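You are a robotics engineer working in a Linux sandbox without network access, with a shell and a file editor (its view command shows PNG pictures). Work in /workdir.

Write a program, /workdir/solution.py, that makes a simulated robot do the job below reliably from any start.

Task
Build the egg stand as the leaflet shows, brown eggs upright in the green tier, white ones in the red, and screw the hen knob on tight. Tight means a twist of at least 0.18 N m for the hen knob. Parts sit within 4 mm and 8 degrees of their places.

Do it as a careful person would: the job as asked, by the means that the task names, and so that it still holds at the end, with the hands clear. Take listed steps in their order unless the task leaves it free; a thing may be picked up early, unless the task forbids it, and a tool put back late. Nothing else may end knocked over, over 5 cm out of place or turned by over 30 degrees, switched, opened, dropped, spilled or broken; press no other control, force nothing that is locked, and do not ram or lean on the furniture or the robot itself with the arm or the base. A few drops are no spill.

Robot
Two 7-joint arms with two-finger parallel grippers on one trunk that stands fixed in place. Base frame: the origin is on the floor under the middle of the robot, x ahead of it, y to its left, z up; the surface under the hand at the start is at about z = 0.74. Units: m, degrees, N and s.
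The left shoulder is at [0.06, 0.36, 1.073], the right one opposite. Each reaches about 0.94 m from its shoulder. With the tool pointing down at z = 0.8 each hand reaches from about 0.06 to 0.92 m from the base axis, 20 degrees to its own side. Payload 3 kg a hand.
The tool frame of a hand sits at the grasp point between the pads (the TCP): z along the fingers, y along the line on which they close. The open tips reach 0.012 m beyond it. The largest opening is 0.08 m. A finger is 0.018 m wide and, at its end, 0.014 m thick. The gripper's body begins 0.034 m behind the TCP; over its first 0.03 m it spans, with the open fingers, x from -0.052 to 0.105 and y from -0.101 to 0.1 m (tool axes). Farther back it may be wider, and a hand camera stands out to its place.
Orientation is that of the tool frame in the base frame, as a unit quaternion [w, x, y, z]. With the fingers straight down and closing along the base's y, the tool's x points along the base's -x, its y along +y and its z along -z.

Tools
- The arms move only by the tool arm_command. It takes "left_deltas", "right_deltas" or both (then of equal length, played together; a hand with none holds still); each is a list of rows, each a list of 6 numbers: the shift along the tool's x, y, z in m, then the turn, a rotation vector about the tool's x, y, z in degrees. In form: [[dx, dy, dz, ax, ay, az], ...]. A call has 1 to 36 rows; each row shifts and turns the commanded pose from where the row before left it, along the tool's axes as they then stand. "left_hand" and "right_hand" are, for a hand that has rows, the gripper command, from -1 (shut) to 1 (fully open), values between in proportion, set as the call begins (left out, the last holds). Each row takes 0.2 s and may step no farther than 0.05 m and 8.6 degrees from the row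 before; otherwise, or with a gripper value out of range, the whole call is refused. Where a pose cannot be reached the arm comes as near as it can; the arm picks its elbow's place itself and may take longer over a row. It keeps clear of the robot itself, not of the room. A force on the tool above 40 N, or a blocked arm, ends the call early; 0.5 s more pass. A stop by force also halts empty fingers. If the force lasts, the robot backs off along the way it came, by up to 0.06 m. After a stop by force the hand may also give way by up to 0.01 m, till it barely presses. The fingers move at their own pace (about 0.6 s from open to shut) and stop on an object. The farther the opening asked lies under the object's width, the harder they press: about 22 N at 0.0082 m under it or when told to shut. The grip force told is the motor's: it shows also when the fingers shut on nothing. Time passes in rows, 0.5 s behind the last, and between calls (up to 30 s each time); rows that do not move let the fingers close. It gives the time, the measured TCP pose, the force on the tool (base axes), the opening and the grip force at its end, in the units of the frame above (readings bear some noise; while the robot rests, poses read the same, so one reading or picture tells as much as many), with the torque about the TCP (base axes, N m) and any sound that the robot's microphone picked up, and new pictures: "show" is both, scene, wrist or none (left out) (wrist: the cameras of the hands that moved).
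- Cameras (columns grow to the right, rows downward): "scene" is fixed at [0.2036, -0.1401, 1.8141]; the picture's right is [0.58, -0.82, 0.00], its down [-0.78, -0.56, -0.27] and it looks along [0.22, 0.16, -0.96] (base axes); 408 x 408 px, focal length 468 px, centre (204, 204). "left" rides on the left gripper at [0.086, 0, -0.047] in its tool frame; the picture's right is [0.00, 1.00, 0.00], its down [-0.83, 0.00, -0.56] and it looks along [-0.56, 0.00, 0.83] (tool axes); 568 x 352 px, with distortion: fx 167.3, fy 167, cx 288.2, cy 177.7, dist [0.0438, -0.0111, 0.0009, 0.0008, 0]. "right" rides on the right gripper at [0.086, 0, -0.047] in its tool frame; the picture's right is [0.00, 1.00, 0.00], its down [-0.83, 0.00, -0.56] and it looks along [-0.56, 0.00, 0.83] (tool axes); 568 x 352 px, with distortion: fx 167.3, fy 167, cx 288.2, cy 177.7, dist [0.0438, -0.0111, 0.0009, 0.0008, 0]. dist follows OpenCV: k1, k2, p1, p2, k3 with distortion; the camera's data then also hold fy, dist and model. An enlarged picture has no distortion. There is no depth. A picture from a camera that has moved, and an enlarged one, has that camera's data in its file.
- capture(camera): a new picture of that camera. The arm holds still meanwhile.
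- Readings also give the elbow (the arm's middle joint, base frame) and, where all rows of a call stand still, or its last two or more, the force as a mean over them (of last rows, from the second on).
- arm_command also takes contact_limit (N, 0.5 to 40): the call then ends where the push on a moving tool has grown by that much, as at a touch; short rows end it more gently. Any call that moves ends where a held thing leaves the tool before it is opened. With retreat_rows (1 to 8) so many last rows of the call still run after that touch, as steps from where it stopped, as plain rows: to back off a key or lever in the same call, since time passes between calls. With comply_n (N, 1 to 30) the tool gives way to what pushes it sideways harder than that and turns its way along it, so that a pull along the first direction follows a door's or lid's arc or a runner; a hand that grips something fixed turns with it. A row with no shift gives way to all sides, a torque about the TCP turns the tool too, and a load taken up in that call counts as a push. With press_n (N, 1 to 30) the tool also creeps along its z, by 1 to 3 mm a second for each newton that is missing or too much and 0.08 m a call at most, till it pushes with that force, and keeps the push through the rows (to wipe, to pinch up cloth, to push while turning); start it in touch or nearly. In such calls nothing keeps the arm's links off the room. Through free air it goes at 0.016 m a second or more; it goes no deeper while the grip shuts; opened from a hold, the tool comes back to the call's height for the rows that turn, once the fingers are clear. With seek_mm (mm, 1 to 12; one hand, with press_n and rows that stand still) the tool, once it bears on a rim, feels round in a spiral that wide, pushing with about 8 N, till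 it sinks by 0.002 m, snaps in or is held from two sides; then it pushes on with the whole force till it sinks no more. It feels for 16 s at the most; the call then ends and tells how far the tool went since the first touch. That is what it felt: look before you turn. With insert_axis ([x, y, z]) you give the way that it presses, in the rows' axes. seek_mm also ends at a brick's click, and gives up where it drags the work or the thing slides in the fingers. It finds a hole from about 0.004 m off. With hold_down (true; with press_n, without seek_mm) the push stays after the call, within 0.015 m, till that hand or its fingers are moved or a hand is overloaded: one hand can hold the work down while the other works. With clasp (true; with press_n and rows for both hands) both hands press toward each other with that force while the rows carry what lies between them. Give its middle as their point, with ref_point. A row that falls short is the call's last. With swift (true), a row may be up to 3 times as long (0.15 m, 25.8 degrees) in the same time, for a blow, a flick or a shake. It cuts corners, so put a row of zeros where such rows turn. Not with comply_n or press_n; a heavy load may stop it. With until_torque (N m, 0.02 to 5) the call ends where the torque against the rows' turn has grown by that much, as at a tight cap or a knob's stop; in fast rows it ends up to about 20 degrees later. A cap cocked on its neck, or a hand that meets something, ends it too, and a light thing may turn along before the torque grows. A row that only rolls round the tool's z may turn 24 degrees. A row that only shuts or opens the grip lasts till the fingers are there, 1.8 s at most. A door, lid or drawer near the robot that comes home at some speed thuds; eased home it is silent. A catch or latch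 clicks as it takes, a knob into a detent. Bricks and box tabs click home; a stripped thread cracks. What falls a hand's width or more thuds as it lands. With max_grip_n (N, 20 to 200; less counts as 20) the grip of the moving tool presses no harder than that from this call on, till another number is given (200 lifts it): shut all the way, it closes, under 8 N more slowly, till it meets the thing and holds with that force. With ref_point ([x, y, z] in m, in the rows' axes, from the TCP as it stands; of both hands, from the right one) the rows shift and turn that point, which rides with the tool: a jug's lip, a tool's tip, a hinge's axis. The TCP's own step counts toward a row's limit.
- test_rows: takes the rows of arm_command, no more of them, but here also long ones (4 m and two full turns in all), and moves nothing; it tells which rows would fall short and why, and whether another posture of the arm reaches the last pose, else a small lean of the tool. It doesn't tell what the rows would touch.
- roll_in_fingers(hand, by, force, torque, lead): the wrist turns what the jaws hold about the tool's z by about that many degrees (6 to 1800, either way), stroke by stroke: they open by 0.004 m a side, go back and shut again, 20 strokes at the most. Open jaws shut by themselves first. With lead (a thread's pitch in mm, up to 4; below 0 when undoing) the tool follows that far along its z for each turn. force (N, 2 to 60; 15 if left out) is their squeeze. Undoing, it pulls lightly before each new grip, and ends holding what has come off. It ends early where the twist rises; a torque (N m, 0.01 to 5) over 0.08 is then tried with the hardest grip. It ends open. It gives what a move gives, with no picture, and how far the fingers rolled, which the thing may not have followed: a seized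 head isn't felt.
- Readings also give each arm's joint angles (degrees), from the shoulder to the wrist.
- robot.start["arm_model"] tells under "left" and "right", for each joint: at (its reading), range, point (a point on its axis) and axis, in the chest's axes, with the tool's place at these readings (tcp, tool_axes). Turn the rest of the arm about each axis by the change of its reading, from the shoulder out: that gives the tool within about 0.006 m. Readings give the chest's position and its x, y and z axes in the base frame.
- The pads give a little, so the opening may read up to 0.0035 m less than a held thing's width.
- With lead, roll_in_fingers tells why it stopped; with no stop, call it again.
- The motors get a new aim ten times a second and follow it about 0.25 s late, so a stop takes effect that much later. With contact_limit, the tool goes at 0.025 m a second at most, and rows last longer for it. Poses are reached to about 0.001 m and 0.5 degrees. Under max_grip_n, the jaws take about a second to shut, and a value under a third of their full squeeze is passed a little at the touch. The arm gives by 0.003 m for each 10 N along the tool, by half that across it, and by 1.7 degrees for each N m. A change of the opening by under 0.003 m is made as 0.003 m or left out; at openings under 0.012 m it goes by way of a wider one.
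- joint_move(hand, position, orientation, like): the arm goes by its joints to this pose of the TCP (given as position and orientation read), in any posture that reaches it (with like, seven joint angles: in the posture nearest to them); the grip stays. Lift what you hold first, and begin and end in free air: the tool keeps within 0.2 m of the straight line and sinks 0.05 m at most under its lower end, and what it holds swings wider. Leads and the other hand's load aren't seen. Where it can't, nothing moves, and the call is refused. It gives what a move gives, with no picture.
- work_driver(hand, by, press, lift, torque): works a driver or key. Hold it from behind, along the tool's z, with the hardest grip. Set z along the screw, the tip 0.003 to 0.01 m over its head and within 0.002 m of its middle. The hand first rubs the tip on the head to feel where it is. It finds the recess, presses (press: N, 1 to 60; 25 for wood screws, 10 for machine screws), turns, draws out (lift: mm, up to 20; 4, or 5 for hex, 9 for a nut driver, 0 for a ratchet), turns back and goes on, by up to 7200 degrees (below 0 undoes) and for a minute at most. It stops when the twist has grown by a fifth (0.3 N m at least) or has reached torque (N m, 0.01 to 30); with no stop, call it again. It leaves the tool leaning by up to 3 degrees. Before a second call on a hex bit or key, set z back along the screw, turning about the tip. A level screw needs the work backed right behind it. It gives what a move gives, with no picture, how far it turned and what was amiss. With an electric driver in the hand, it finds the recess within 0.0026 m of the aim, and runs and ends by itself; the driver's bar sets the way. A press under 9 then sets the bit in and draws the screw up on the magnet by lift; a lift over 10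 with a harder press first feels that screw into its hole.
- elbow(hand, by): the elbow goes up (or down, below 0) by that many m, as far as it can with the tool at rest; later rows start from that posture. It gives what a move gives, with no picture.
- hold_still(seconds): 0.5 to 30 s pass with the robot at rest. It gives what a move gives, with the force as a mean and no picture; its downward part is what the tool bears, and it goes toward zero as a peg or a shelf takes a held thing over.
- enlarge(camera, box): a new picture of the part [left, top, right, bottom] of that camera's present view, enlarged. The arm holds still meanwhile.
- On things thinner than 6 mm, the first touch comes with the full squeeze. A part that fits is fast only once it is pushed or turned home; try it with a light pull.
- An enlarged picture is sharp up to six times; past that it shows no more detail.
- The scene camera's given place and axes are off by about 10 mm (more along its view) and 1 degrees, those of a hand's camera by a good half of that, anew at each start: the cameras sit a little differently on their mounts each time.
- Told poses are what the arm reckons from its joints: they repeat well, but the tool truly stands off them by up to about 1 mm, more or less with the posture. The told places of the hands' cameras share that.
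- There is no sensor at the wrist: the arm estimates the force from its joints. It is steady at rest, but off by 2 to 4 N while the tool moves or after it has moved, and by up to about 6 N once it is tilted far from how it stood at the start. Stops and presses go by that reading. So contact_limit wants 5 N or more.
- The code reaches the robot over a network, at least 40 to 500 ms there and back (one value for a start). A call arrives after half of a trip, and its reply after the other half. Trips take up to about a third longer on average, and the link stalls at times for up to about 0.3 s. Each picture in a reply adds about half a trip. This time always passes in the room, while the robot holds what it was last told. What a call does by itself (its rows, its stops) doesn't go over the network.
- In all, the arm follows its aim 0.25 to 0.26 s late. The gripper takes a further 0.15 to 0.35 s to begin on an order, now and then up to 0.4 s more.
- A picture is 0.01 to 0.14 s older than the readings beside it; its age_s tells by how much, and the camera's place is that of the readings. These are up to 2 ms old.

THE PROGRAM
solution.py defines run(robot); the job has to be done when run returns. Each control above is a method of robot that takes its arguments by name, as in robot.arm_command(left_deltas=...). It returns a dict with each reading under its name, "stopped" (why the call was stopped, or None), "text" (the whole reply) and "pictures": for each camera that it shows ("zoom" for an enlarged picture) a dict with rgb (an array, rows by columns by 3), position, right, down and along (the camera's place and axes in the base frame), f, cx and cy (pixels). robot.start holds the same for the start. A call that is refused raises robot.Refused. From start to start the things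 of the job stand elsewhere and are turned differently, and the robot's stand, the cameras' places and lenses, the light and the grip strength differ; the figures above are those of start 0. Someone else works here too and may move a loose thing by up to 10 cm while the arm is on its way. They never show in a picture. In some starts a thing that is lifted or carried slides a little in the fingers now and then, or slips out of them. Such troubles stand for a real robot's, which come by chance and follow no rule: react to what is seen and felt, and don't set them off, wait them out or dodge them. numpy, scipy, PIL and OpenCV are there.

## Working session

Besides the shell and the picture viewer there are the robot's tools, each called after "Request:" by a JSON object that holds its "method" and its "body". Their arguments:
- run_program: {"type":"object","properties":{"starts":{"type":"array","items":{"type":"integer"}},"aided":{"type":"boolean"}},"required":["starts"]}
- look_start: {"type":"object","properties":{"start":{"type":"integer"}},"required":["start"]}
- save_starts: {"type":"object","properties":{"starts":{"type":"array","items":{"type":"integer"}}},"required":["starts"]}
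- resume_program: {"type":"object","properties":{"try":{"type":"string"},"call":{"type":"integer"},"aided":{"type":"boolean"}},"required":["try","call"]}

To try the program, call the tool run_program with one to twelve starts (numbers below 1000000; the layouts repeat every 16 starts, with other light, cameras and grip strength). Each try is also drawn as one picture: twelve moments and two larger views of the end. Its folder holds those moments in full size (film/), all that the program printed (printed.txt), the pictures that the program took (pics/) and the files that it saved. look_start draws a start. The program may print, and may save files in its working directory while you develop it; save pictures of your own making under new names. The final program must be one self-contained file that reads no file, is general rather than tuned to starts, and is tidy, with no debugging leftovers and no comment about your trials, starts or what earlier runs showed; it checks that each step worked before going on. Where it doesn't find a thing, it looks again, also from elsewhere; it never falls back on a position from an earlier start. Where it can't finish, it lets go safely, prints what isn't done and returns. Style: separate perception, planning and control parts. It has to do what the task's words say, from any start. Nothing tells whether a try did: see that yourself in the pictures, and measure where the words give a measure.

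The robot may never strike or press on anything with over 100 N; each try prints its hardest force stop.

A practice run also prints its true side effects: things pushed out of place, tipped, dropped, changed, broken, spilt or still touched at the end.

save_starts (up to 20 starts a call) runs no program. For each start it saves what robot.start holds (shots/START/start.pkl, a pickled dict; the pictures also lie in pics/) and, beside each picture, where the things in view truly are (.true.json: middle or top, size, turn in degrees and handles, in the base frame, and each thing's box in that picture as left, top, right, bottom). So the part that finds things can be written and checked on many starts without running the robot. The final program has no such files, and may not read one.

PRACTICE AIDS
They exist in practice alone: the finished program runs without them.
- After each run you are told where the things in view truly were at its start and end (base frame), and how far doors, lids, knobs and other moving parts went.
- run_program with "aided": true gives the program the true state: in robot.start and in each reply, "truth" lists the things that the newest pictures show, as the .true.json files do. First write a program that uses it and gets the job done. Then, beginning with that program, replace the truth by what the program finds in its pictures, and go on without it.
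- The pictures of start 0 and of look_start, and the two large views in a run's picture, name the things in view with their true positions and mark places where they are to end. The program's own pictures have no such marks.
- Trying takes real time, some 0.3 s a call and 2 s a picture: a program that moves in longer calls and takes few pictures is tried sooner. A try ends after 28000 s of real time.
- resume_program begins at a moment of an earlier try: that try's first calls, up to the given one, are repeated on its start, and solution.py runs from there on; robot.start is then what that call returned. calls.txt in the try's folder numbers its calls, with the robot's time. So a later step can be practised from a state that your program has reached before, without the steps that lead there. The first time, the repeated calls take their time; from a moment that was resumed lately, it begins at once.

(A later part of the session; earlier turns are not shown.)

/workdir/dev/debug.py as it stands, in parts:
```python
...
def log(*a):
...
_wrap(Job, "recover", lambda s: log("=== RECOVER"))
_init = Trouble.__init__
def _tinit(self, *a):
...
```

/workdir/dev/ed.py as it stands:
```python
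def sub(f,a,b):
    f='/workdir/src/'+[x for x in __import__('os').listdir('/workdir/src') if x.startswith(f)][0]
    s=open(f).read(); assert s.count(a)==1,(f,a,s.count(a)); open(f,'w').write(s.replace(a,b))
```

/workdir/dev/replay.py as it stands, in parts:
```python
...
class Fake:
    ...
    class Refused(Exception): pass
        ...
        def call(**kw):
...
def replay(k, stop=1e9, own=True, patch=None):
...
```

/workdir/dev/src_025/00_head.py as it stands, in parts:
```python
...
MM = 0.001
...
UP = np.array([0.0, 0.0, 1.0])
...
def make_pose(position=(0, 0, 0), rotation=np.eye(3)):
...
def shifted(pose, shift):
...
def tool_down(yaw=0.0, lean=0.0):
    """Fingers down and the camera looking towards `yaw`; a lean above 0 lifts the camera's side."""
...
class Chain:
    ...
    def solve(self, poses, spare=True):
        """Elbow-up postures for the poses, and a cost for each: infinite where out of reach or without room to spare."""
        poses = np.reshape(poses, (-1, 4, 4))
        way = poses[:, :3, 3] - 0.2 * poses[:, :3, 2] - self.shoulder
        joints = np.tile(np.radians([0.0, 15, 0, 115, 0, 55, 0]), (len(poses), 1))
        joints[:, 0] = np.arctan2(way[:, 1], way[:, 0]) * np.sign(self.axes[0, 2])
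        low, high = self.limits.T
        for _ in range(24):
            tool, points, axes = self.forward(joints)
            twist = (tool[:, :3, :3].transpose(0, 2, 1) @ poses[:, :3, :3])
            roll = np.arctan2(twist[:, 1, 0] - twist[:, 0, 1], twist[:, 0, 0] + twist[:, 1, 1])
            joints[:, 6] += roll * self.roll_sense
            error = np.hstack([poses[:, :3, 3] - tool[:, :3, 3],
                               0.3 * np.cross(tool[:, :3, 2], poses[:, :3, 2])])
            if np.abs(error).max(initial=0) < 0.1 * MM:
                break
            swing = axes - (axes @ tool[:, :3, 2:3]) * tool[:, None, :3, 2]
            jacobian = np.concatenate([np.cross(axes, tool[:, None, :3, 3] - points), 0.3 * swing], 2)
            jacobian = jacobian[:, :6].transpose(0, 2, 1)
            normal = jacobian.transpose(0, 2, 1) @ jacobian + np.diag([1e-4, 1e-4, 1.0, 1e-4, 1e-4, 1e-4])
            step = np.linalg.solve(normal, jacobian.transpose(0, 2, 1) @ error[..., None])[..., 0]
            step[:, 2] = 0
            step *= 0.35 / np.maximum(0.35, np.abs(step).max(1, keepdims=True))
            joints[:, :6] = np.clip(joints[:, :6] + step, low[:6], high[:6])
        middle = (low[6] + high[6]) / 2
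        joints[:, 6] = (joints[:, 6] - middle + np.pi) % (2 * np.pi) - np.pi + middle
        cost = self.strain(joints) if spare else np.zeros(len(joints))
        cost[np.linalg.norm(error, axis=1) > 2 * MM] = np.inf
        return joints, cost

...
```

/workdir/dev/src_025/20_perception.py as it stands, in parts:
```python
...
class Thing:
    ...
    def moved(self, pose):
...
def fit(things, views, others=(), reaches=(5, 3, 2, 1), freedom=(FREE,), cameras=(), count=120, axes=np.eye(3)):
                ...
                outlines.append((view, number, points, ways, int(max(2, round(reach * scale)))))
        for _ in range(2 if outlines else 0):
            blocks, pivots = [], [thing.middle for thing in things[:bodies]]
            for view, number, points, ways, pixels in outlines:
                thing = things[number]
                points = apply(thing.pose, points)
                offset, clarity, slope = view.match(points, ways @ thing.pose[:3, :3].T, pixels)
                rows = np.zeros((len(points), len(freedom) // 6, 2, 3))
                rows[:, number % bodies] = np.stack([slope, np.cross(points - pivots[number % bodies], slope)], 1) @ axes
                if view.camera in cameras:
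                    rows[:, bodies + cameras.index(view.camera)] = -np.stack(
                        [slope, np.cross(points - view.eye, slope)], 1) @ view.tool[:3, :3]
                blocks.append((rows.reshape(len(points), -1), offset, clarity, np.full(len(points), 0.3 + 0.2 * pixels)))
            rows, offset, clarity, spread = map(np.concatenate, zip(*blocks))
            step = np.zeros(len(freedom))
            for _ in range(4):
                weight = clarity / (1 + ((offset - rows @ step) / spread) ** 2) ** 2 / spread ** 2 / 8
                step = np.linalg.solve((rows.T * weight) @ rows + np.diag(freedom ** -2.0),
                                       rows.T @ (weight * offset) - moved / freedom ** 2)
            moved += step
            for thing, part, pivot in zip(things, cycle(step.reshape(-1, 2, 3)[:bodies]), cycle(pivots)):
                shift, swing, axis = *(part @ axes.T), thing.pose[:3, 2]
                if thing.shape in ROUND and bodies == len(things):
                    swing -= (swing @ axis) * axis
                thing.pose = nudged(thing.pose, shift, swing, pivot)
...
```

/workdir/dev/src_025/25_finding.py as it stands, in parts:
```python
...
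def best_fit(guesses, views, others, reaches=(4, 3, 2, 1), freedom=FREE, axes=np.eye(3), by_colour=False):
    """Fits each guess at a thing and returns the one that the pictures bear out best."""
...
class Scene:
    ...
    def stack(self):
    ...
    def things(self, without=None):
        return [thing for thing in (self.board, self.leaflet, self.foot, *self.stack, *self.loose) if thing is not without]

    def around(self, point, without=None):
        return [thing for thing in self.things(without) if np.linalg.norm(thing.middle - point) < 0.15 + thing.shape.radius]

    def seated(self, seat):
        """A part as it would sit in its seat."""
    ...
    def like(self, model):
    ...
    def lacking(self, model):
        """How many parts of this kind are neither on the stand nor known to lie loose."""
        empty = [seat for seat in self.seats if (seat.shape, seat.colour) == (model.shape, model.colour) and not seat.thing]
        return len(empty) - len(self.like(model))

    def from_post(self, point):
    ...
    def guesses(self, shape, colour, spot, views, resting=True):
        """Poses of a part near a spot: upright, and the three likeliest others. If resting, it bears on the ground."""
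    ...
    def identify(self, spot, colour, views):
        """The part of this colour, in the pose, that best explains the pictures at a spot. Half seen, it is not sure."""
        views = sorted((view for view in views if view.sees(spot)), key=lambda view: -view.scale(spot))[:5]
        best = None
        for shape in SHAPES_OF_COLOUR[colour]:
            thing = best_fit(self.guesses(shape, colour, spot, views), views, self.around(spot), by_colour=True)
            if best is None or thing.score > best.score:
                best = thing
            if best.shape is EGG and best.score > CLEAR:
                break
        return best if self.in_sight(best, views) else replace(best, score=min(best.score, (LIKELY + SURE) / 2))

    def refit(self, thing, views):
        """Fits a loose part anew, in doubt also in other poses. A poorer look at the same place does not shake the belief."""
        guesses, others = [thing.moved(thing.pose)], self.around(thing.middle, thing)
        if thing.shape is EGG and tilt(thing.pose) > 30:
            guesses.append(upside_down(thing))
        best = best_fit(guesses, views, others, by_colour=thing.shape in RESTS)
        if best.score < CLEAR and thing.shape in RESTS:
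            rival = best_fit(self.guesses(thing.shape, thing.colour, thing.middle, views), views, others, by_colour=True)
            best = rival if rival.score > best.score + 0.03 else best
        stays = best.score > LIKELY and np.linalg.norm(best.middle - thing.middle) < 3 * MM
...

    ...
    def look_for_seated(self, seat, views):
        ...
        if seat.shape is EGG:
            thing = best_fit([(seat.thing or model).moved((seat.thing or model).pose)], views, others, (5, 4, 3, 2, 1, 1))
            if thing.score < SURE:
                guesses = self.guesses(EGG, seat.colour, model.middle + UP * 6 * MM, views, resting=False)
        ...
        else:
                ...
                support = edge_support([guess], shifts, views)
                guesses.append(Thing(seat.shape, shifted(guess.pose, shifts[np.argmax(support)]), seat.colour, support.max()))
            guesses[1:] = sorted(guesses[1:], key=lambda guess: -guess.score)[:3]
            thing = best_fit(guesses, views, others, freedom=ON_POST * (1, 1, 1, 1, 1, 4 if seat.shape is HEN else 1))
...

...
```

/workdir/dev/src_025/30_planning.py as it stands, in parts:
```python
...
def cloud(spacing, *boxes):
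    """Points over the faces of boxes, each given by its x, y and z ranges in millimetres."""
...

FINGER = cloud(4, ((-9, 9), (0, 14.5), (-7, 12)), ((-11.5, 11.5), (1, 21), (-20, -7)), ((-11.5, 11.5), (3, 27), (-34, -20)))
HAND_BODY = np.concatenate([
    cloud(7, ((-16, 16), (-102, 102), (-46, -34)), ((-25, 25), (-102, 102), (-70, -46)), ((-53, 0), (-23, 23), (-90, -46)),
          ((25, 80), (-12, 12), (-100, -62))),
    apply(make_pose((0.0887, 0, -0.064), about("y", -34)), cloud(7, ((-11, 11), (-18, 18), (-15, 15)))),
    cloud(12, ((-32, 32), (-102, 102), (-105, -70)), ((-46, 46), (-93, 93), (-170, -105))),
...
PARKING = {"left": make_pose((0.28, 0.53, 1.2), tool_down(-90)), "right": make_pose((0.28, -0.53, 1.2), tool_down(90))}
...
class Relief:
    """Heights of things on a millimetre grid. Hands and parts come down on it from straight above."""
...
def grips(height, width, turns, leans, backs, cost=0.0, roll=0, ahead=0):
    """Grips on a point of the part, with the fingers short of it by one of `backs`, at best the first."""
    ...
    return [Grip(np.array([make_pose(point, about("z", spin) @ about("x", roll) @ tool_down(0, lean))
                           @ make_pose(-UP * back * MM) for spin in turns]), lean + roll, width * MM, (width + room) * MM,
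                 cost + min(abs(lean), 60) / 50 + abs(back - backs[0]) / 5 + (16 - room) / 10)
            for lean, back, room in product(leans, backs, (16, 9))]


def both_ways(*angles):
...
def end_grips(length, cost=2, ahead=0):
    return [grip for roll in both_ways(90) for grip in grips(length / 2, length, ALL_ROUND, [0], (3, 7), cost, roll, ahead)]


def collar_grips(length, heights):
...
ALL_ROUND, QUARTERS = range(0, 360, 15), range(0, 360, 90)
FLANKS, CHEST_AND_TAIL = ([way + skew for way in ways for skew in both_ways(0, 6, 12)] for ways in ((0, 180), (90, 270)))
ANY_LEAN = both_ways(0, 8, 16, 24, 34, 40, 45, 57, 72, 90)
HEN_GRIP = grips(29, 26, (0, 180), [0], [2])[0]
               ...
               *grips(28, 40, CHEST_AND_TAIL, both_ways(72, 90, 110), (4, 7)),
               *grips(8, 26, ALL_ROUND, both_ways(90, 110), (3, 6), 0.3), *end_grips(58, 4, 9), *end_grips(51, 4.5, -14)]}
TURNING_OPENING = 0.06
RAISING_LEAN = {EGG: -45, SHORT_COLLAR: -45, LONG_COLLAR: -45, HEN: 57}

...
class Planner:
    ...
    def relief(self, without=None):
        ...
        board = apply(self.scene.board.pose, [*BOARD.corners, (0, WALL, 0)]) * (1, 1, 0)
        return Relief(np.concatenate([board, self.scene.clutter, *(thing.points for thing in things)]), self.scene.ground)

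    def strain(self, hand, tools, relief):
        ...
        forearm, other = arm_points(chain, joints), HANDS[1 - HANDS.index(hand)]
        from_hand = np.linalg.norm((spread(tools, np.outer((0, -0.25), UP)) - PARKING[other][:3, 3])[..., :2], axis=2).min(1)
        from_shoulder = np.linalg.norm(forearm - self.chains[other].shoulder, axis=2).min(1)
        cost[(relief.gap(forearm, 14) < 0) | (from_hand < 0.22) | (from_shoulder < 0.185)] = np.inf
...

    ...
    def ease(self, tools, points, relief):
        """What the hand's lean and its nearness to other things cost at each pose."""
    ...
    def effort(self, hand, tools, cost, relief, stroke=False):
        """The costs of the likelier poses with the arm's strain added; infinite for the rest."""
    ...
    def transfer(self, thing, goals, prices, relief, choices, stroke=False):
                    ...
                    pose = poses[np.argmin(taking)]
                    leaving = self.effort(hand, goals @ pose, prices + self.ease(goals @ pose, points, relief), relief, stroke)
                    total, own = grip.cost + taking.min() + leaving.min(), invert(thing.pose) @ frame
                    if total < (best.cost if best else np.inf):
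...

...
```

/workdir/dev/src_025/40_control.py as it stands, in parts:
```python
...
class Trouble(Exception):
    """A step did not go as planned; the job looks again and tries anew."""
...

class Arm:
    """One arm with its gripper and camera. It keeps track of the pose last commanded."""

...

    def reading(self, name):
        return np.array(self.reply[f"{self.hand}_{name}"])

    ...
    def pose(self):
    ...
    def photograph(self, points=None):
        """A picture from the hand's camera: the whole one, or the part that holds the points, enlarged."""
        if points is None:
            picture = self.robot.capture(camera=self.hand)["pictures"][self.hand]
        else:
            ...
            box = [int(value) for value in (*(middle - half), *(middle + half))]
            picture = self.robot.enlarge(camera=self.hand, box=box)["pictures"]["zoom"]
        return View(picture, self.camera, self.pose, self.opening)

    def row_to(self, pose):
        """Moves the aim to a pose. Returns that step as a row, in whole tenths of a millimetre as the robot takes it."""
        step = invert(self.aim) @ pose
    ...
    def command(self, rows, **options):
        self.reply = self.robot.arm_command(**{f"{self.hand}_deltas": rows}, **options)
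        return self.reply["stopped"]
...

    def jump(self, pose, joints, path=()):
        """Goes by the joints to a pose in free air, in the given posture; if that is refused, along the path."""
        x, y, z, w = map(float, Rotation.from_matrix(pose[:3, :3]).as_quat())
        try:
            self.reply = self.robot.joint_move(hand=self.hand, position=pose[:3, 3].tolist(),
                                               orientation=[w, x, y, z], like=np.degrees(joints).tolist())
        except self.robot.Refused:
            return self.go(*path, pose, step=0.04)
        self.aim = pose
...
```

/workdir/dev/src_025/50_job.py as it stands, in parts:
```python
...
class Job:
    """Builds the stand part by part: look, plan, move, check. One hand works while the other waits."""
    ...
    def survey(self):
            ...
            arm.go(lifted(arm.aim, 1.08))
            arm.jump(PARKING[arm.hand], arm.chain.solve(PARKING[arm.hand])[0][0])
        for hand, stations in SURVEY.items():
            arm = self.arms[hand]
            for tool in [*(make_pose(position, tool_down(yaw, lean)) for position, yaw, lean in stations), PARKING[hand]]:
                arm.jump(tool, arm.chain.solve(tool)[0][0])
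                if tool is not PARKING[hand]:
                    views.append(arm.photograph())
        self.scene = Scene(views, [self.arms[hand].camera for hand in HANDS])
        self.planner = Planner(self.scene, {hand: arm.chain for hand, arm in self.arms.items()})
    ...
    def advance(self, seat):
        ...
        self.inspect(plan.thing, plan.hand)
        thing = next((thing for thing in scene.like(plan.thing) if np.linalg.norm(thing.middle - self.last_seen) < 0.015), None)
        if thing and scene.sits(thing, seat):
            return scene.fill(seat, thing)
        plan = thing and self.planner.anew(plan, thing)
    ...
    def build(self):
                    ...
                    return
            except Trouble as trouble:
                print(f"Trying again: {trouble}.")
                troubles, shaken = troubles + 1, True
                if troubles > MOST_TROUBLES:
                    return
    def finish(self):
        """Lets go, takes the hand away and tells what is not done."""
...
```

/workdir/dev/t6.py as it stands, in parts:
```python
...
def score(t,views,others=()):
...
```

```bash
cd /workdir/dev && python - <<'E'
from ed import sub
sub('00','"""Elbow-up postures for the poses, and a cost for each: infinite where out of reach or without room to spare."""',
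 '"""Elbow-up postures for the poses, and a cost for each: infinite if out of reach or with no room to spare."""')
sub('20','''                rows[:, number % bodies] = np.stack([slope, np.cross(points - pivots[number % bodies], slope)], 1) @ axes
''','''                body = number % bodies
                rows[:, body] = np.stack([slope, np.cross(points - pivots[body], slope)], 1) @ axes
''')
sub('20','''                blocks.append((rows.reshape(len(points), -1), offset, clarity, np.full(len(points), 0.3 + 0.2 * pixels)))
            rows, offset, clarity, spread = map(np.concatenate, zip(*blocks))
''','''                noise = np.full(len(points), 0.3 + 0.2 * pixels)
                blocks.append((rows.reshape(len(points), -1), offset, clarity, noise))
            rows, offset, clarity, noise = map(np.concatenate, zip(*blocks))
''')
sub('20','weight = clarity / (1 + ((offset - rows @ step) / spread) ** 2) ** 2 / spread ** 2 / 8','weight = clarity / (1 + ((offset - rows @ step) / noise) ** 2) ** 2 / noise ** 2 / 8')
sub('25','''        return [thing for thing in (self.board, self.leaflet, self.foot, *self.stack, *self.loose) if thing is not without]
''','''        known = (self.board, self.leaflet, self.foot, *self.stack, *self.loose)
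        return [thing for thing in known if thing is not without]
''')
sub('25','''        return [thing for thing in self.things(without) if np.linalg.norm(thing.middle - point) < 0.15 + thing.shape.radius]
''','''        return [thing for thing in self.things(without)
                if np.linalg.norm(thing.middle - point) < 0.15 + thing.shape.radius]
''')
sub('25','''        empty = [seat for seat in self.seats if (seat.shape, seat.colour) == (model.shape, model.colour) and not seat.thing]
''','''        empty = [seat for seat in self.seats
                 if (seat.shape, seat.colour) == (model.shape, model.colour) and not seat.thing]
''')
sub('25','"""The part of this colour, in the pose, that best explains the pictures at a spot. Half seen, it is not sure."""',
 '"""The part of this colour, and its pose, that best explain the pictures at a spot. Half seen is not sure."""')
sub('25','"""Fits a loose part anew, in doubt also in other poses. A poorer look at the same place does not shake the belief."""',
 '"""Fits a loose part anew, in doubt also in other poses. A poorer look at the same place keeps the score."""')
sub('25','''            rival = best_fit(self.guesses(thing.shape, thing.colour, thing.middle, views), views, others, by_colour=True)
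''','''            guesses = self.guesses(thing.shape, thing.colour, thing.middle, views)
            rival = best_fit(guesses, views, others, by_colour=True)
''')
sub('25','''            thing = best_fit([(seat.thing or model).moved((seat.thing or model).pose)], views, others, (5, 4, 3, 2, 1, 1))
''','''            expected = seat.thing or model
            thing = best_fit([expected.moved(expected.pose)], views, others, (5, 4, 3, 2, 1, 1))
''')
sub('25','''                guesses.append(Thing(seat.shape, shifted(guess.pose, shifts[np.argmax(support)]), seat.colour, support.max()))
''','''                guess.pose, guess.score = shifted(guess.pose, shifts[np.argmax(support)]), support.max()
                guesses.append(guess)
''')
sub('30','''FINGER = cloud(4, ((-9, 9), (0, 14.5), (-7, 12)), ((-11.5, 11.5), (1, 21), (-20, -7)), ((-11.5, 11.5), (3, 27), (-34, -20)))
''','''FINGER = cloud(4, ((-9, 9), (0, 14.5), (-7, 12)), ((-11.5, 11.5), (1, 21), (-20, -7)),
               ((-11.5, 11.5), (3, 27), (-34, -20)))
''')
sub('30','''    cloud(7, ((-16, 16), (-102, 102), (-46, -34)), ((-25, 25), (-102, 102), (-70, -46)), ((-53, 0), (-23, 23), (-90, -46)),
          ((25, 80), (-12, 12), (-100, -62))),
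''','''    cloud(7, ((-16, 16), (-102, 102), (-46, -34)), ((-25, 25), (-102, 102), (-70, -46)),
          ((-53, 0), (-23, 23), (-90, -46)), ((25, 80), (-12, 12), (-100, -62))),
''')
sub('30','''                           @ make_pose(-UP * back * MM) for spin in turns]), lean + roll, width * MM, (width + room) * MM,
''','''                           @ make_pose(-UP * back * MM) for spin in turns]),
                 lean + roll, width * MM, (width + room) * MM,
''')
sub('30','''    return [grip for roll in both_ways(90) for grip in grips(length / 2, length, ALL_ROUND, [0], (3, 7), cost, roll, ahead)]
''','''    return [grip for roll in both_ways(90)
            for grip in grips(length / 2, length, ALL_ROUND, [0], (3, 7), cost, roll, ahead)]
''')
sub('30','''FLANKS, CHEST_AND_TAIL = ([way + skew for way in ways for skew in both_ways(0, 6, 12)] for ways in ((0, 180), (90, 270)))
''','''FLANKS = [way + skew for way in (0, 180) for skew in both_ways(0, 6, 12)]
CHEST_AND_TAIL = [way + 90 for way in FLANKS]
''')
sub('30','''               *grips(8, 26, ALL_ROUND, both_ways(90, 110), (3, 6), 0.3), *end_grips(58, 4, 9), *end_grips(51, 4.5, -14)]}
''','''               *grips(8, 26, ALL_ROUND, both_ways(90, 110), (3, 6), 0.3),
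               *end_grips(58, 4, 9), *end_grips(51, 4.5, -14)]}
''')
sub('30','''        return Relief(np.concatenate([board, self.scene.clutter, *(thing.points for thing in things)]), self.scene.ground)
''','''        points = np.concatenate([board, self.scene.clutter, *(thing.points for thing in things)])
        return Relief(points, self.scene.ground)
''')
sub('30','''        from_hand = np.linalg.norm((spread(tools, np.outer((0, -0.25), UP)) - PARKING[other][:3, 3])[..., :2], axis=2).min(1)
''','''        tip_and_wrist = spread(tools, np.outer((0, -0.25), UP))
        from_hand = np.linalg.norm((tip_and_wrist - PARKING[other][:3, 3])[..., :2], axis=2).min(1)
''')
sub('30','''                    leaving = self.effort(hand, goals @ pose, prices + self.ease(goals @ pose, points, relief), relief, stroke)
''','''                    places = goals @ pose
                    leaving = self.effort(hand, places, prices + self.ease(places, points, relief), relief, stroke)
''')
sub('40','"""Moves the aim to a pose. Returns that step as a row, in whole tenths of a millimetre as the robot takes it."""',
 '"""Moves the aim to a pose. Returns that step as a row, in tenths of a millimetre as the robot takes it."""')
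sub('50','''            for tool in [*(make_pose(position, tool_down(yaw, lean)) for position, yaw, lean in stations), PARKING[hand]]:
                arm.jump(tool, arm.chain.solve(tool)[0][0])
                if tool is not PARKING[hand]:
                    views.append(arm.photograph())
''','''            for position, yaw, lean in stations:
                arm.jump(make_pose(position, tool_down(yaw, lean)))
                views.append(arm.photograph())
            arm.jump(PARKING[hand])
''')
sub('50','arm.jump(PARKING[arm.hand], arm.chain.solve(PARKING[arm.hand])[0][0])','arm.jump(PARKING[arm.hand])')
sub('50','''        thing = next((thing for thing in scene.like(plan.thing) if np.linalg.norm(thing.middle - self.last_seen) < 0.015), None)
''','''        thing = next((thing for thing in scene.like(plan.thing)
                      if np.linalg.norm(thing.middle - self.last_seen) < 0.015), None)
''')
# refusals become troubles
sub('40','''class Arm:
''','''class Refusal(Trouble):
    """The robot refused a call, and nothing moved."""


class Arm:
''')
sub('40','''    def reading(self, name):
''','''    def call(self, control, **arguments):
        try:
            return getattr(self.robot, control)(**arguments)
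        except self.robot.Refused as reason:
            raise Refusal(f"{control} was refused ({reason})") from None

    def reading(self, name):
''')
sub('40','self.robot.capture(camera=self.hand)','self.call("capture", camera=self.hand)')
sub('40','self.robot.enlarge(camera=self.hand, box=box)','self.call("enlarge", camera=self.hand, box=box)')
sub('40','self.robot.arm_command(**{f"{self.hand}_deltas": rows}, **options)','self.call("arm_command", **{f"{self.hand}_deltas": rows}, **options)')
sub('40','''    def jump(self, pose, joints, path=()):
        """Goes by the joints to a pose in free air, in the given posture; if that is refused, along the path."""
        x, y, z, w = map(float, Rotation.from_matrix(pose[:3, :3]).as_quat())
        try:
            self.reply = self.robot.joint_move(hand=self.hand, position=pose[:3, 3].tolist(),
                                               orientation=[w, x, y, z], like=np.degrees(joints).tolist())
        except self.robot.Refused:
''','''    def jump(self, pose, joints=None, path=()):
        """Goes by the joints to a pose in free air, in the given posture; if that is refused, along the path."""
        joints = self.chain.solve(pose)[0][0] if joints is None else joints
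        x, y, z, w = map(float, Rotation.from_matrix(pose[:3, :3]).as_quat())
        try:
            self.reply = self.call("joint_move", hand=self.hand, position=pose[:3, 3].tolist(),
                                   orientation=[w, x, y, z], like=np.degrees(joints).tolist())
        except Refusal:
''')
sub('50','''    except Trouble as trouble:
        print(f"Stopped: {trouble}.")
    job.finish()''','''    except Trouble as trouble:
        print(f"Stopped: {trouble}.")
    finally:
        job.finish()''')
E
cd ..; grep -nE '.{121,}' src/*.py; cat dev/replay.py | head -60; cat dev/sp.sh
```

```text
"""python replay.py RUN [stop_call]: replays a recorded run with the present sources (or the run's own with OWN=1)."""
import sys, pickle, zlib, glob, os
def records(d):
    f = open(d + '/rec.pkl', 'rb')
    pics = iter(sorted((p for p in glob.glob(d + '/pics/*.png') if '/000_' not in p), key=lambda p: int(p.split('/')[-1].split('_')[0])))
    while True:
        try: rec = pickle.loads(zlib.decompress(pickle.load(f)))
        except EOFError: return
        if rec[0] != 'start' and isinstance(rec[2], dict):
            for k, p in (rec[2].get('pictures') or {}).items():
                rec[2]['pictures'][k] = Lazy(p, file=next(pics))
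        yield rec
class Lazy(dict):
    def __getitem__(self, k):
        import cv2
        return cv2.imread(dict.__getitem__(self, 'file'))[..., ::-1].copy() if k == 'rgb' else dict.__getitem__(self, k)
class End(BaseException): pass
class Fake:
    replay = True
    class Refused(Exception): pass
    def __init__(self, d, stop=1e9):
        self.it = records(d); self.start = next(self.it)[2]; self.n = 0; self.stop = stop
    def __getattr__(self, name):
        def call(**kw):
            self.n += 1
            if self.n > self.stop: raise End
            rec = next(self.it, None)
            if rec is None or rec[0] != name: print('diverged at', self.n, name, rec and rec[0]); raise End
            if isinstance(rec[2], str): raise self.Refused(rec[2])
            return rec[2]
        return call
def rundir(k): return glob.glob(f'/workdir/runs/{k}*')[0]
def replay(k, stop=1e9, own=True, patch=None):
    d = rundir(k); os.environ['REPLAY_LOG'] = '/tmp/replay.txt'
    G = {'__name__': '__main__'}
    src = open(d + '/solution.py').read() if own else ''.join(open(f).read() for f in sorted(glob.glob('/workdir/src/*.py'))) + open('/workdir/dev/debug.py').read()
    exec(compile(src, 'sol', 'exec'), G)
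    init = G['Job'].__init__
    def keep(self, r): G['JOB'] = self; init(self, r)
    G['Job'].__init__ = keep
    if patch: patch(G)
    try: G['run'](Fake(d, stop))
    except End: pass
    return G
export OMP_NUM_THREADS=1; cd /workdir/dev; timeout 560 python simplan.py 0 17 18 19 20 21 22 23 > o1.txt 2>&1 & timeout 560 python simplan.py 24 25 26 27 28 29 30 31 > o2.txt 2>&1; wait; cat o1.txt o2.txt
```

```bash
cd /workdir/dev && python - <<'E'
from ed import sub
sub('50','''    except Trouble as trouble:
        print(f"Stopped: {trouble}.")
    finally:
        job.finish()''','''    except Exception as error:
        print(f"Stopped: {error!r}.")
    job.finish()''')
s=open('debug.py').read()
s=s.replace('''_init = Trouble.__init__''','''def _logged(f):
    def g(self):
        try: return f(self)
        except Exception:
            log(traceback.format_exc()); raise
    return g
Job.survey, Job.build = _logged(Job.survey), _logged(Job.build)
_init = Trouble.__init__''')
open('debug.py','w').write(s)
E
cat > t35.py <<'E'
import sys, replay, numpy as np
worst=[0,None]
class Fake(replay.Fake):
    def __getattr__(self, name):
        def call(**kw):
            self.n += 1
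            if self.n > self.stop: raise replay.End
            rec = next(self.it, None)
            if rec is None or rec[0] != name: print('diverged at', self.n, name, rec and rec[0]); raise replay.End
            for k in set(kw)|set(rec[1]):
                a,b=kw.get(k),rec[1].get(k)
                if a!=b:
                    try: e=np.abs(np.array(a)-np.array(b)).max()
                    except Exception: e=9e9
                    if e>worst[0]: worst[:]=e,(self.n,name,k)
            if isinstance(rec[2], str): raise self.Refused(rec[2])
            return rec[2]
        return call
replay.Fake=Fake
G=replay.replay(sys.argv[1],own=False)
print(sys.argv[1],worst)
E
export OMP_NUM_THREADS=1; (timeout 570 python t35.py 025_start96 & timeout 570 python t35.py 025_start100; wait) 2>&1 | tail
```

```text
Trying again: the part is not where it was.
The egg stand is built and the hen knob is tight.
calls 559 clock 1056 real 85 cpu 86
025_start96 [0, None]
The egg stand is built and the hen knob is tight.
calls 689 clock 1469 real 276 cpu 276
025_start100 [0, None]
```

```bash
cd /workdir && cat src/*.py > solution.py && python -c "import solution" && grep -cE "debug|log\(|open\(|pickle" solution.py; wc -l solution.py; md5sum solution.py; rm -rf __pycache__
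```

```text
1
2118 solution.py
84fd901d9bd6cc52e6ec366a8701a1e9  solution.py
```

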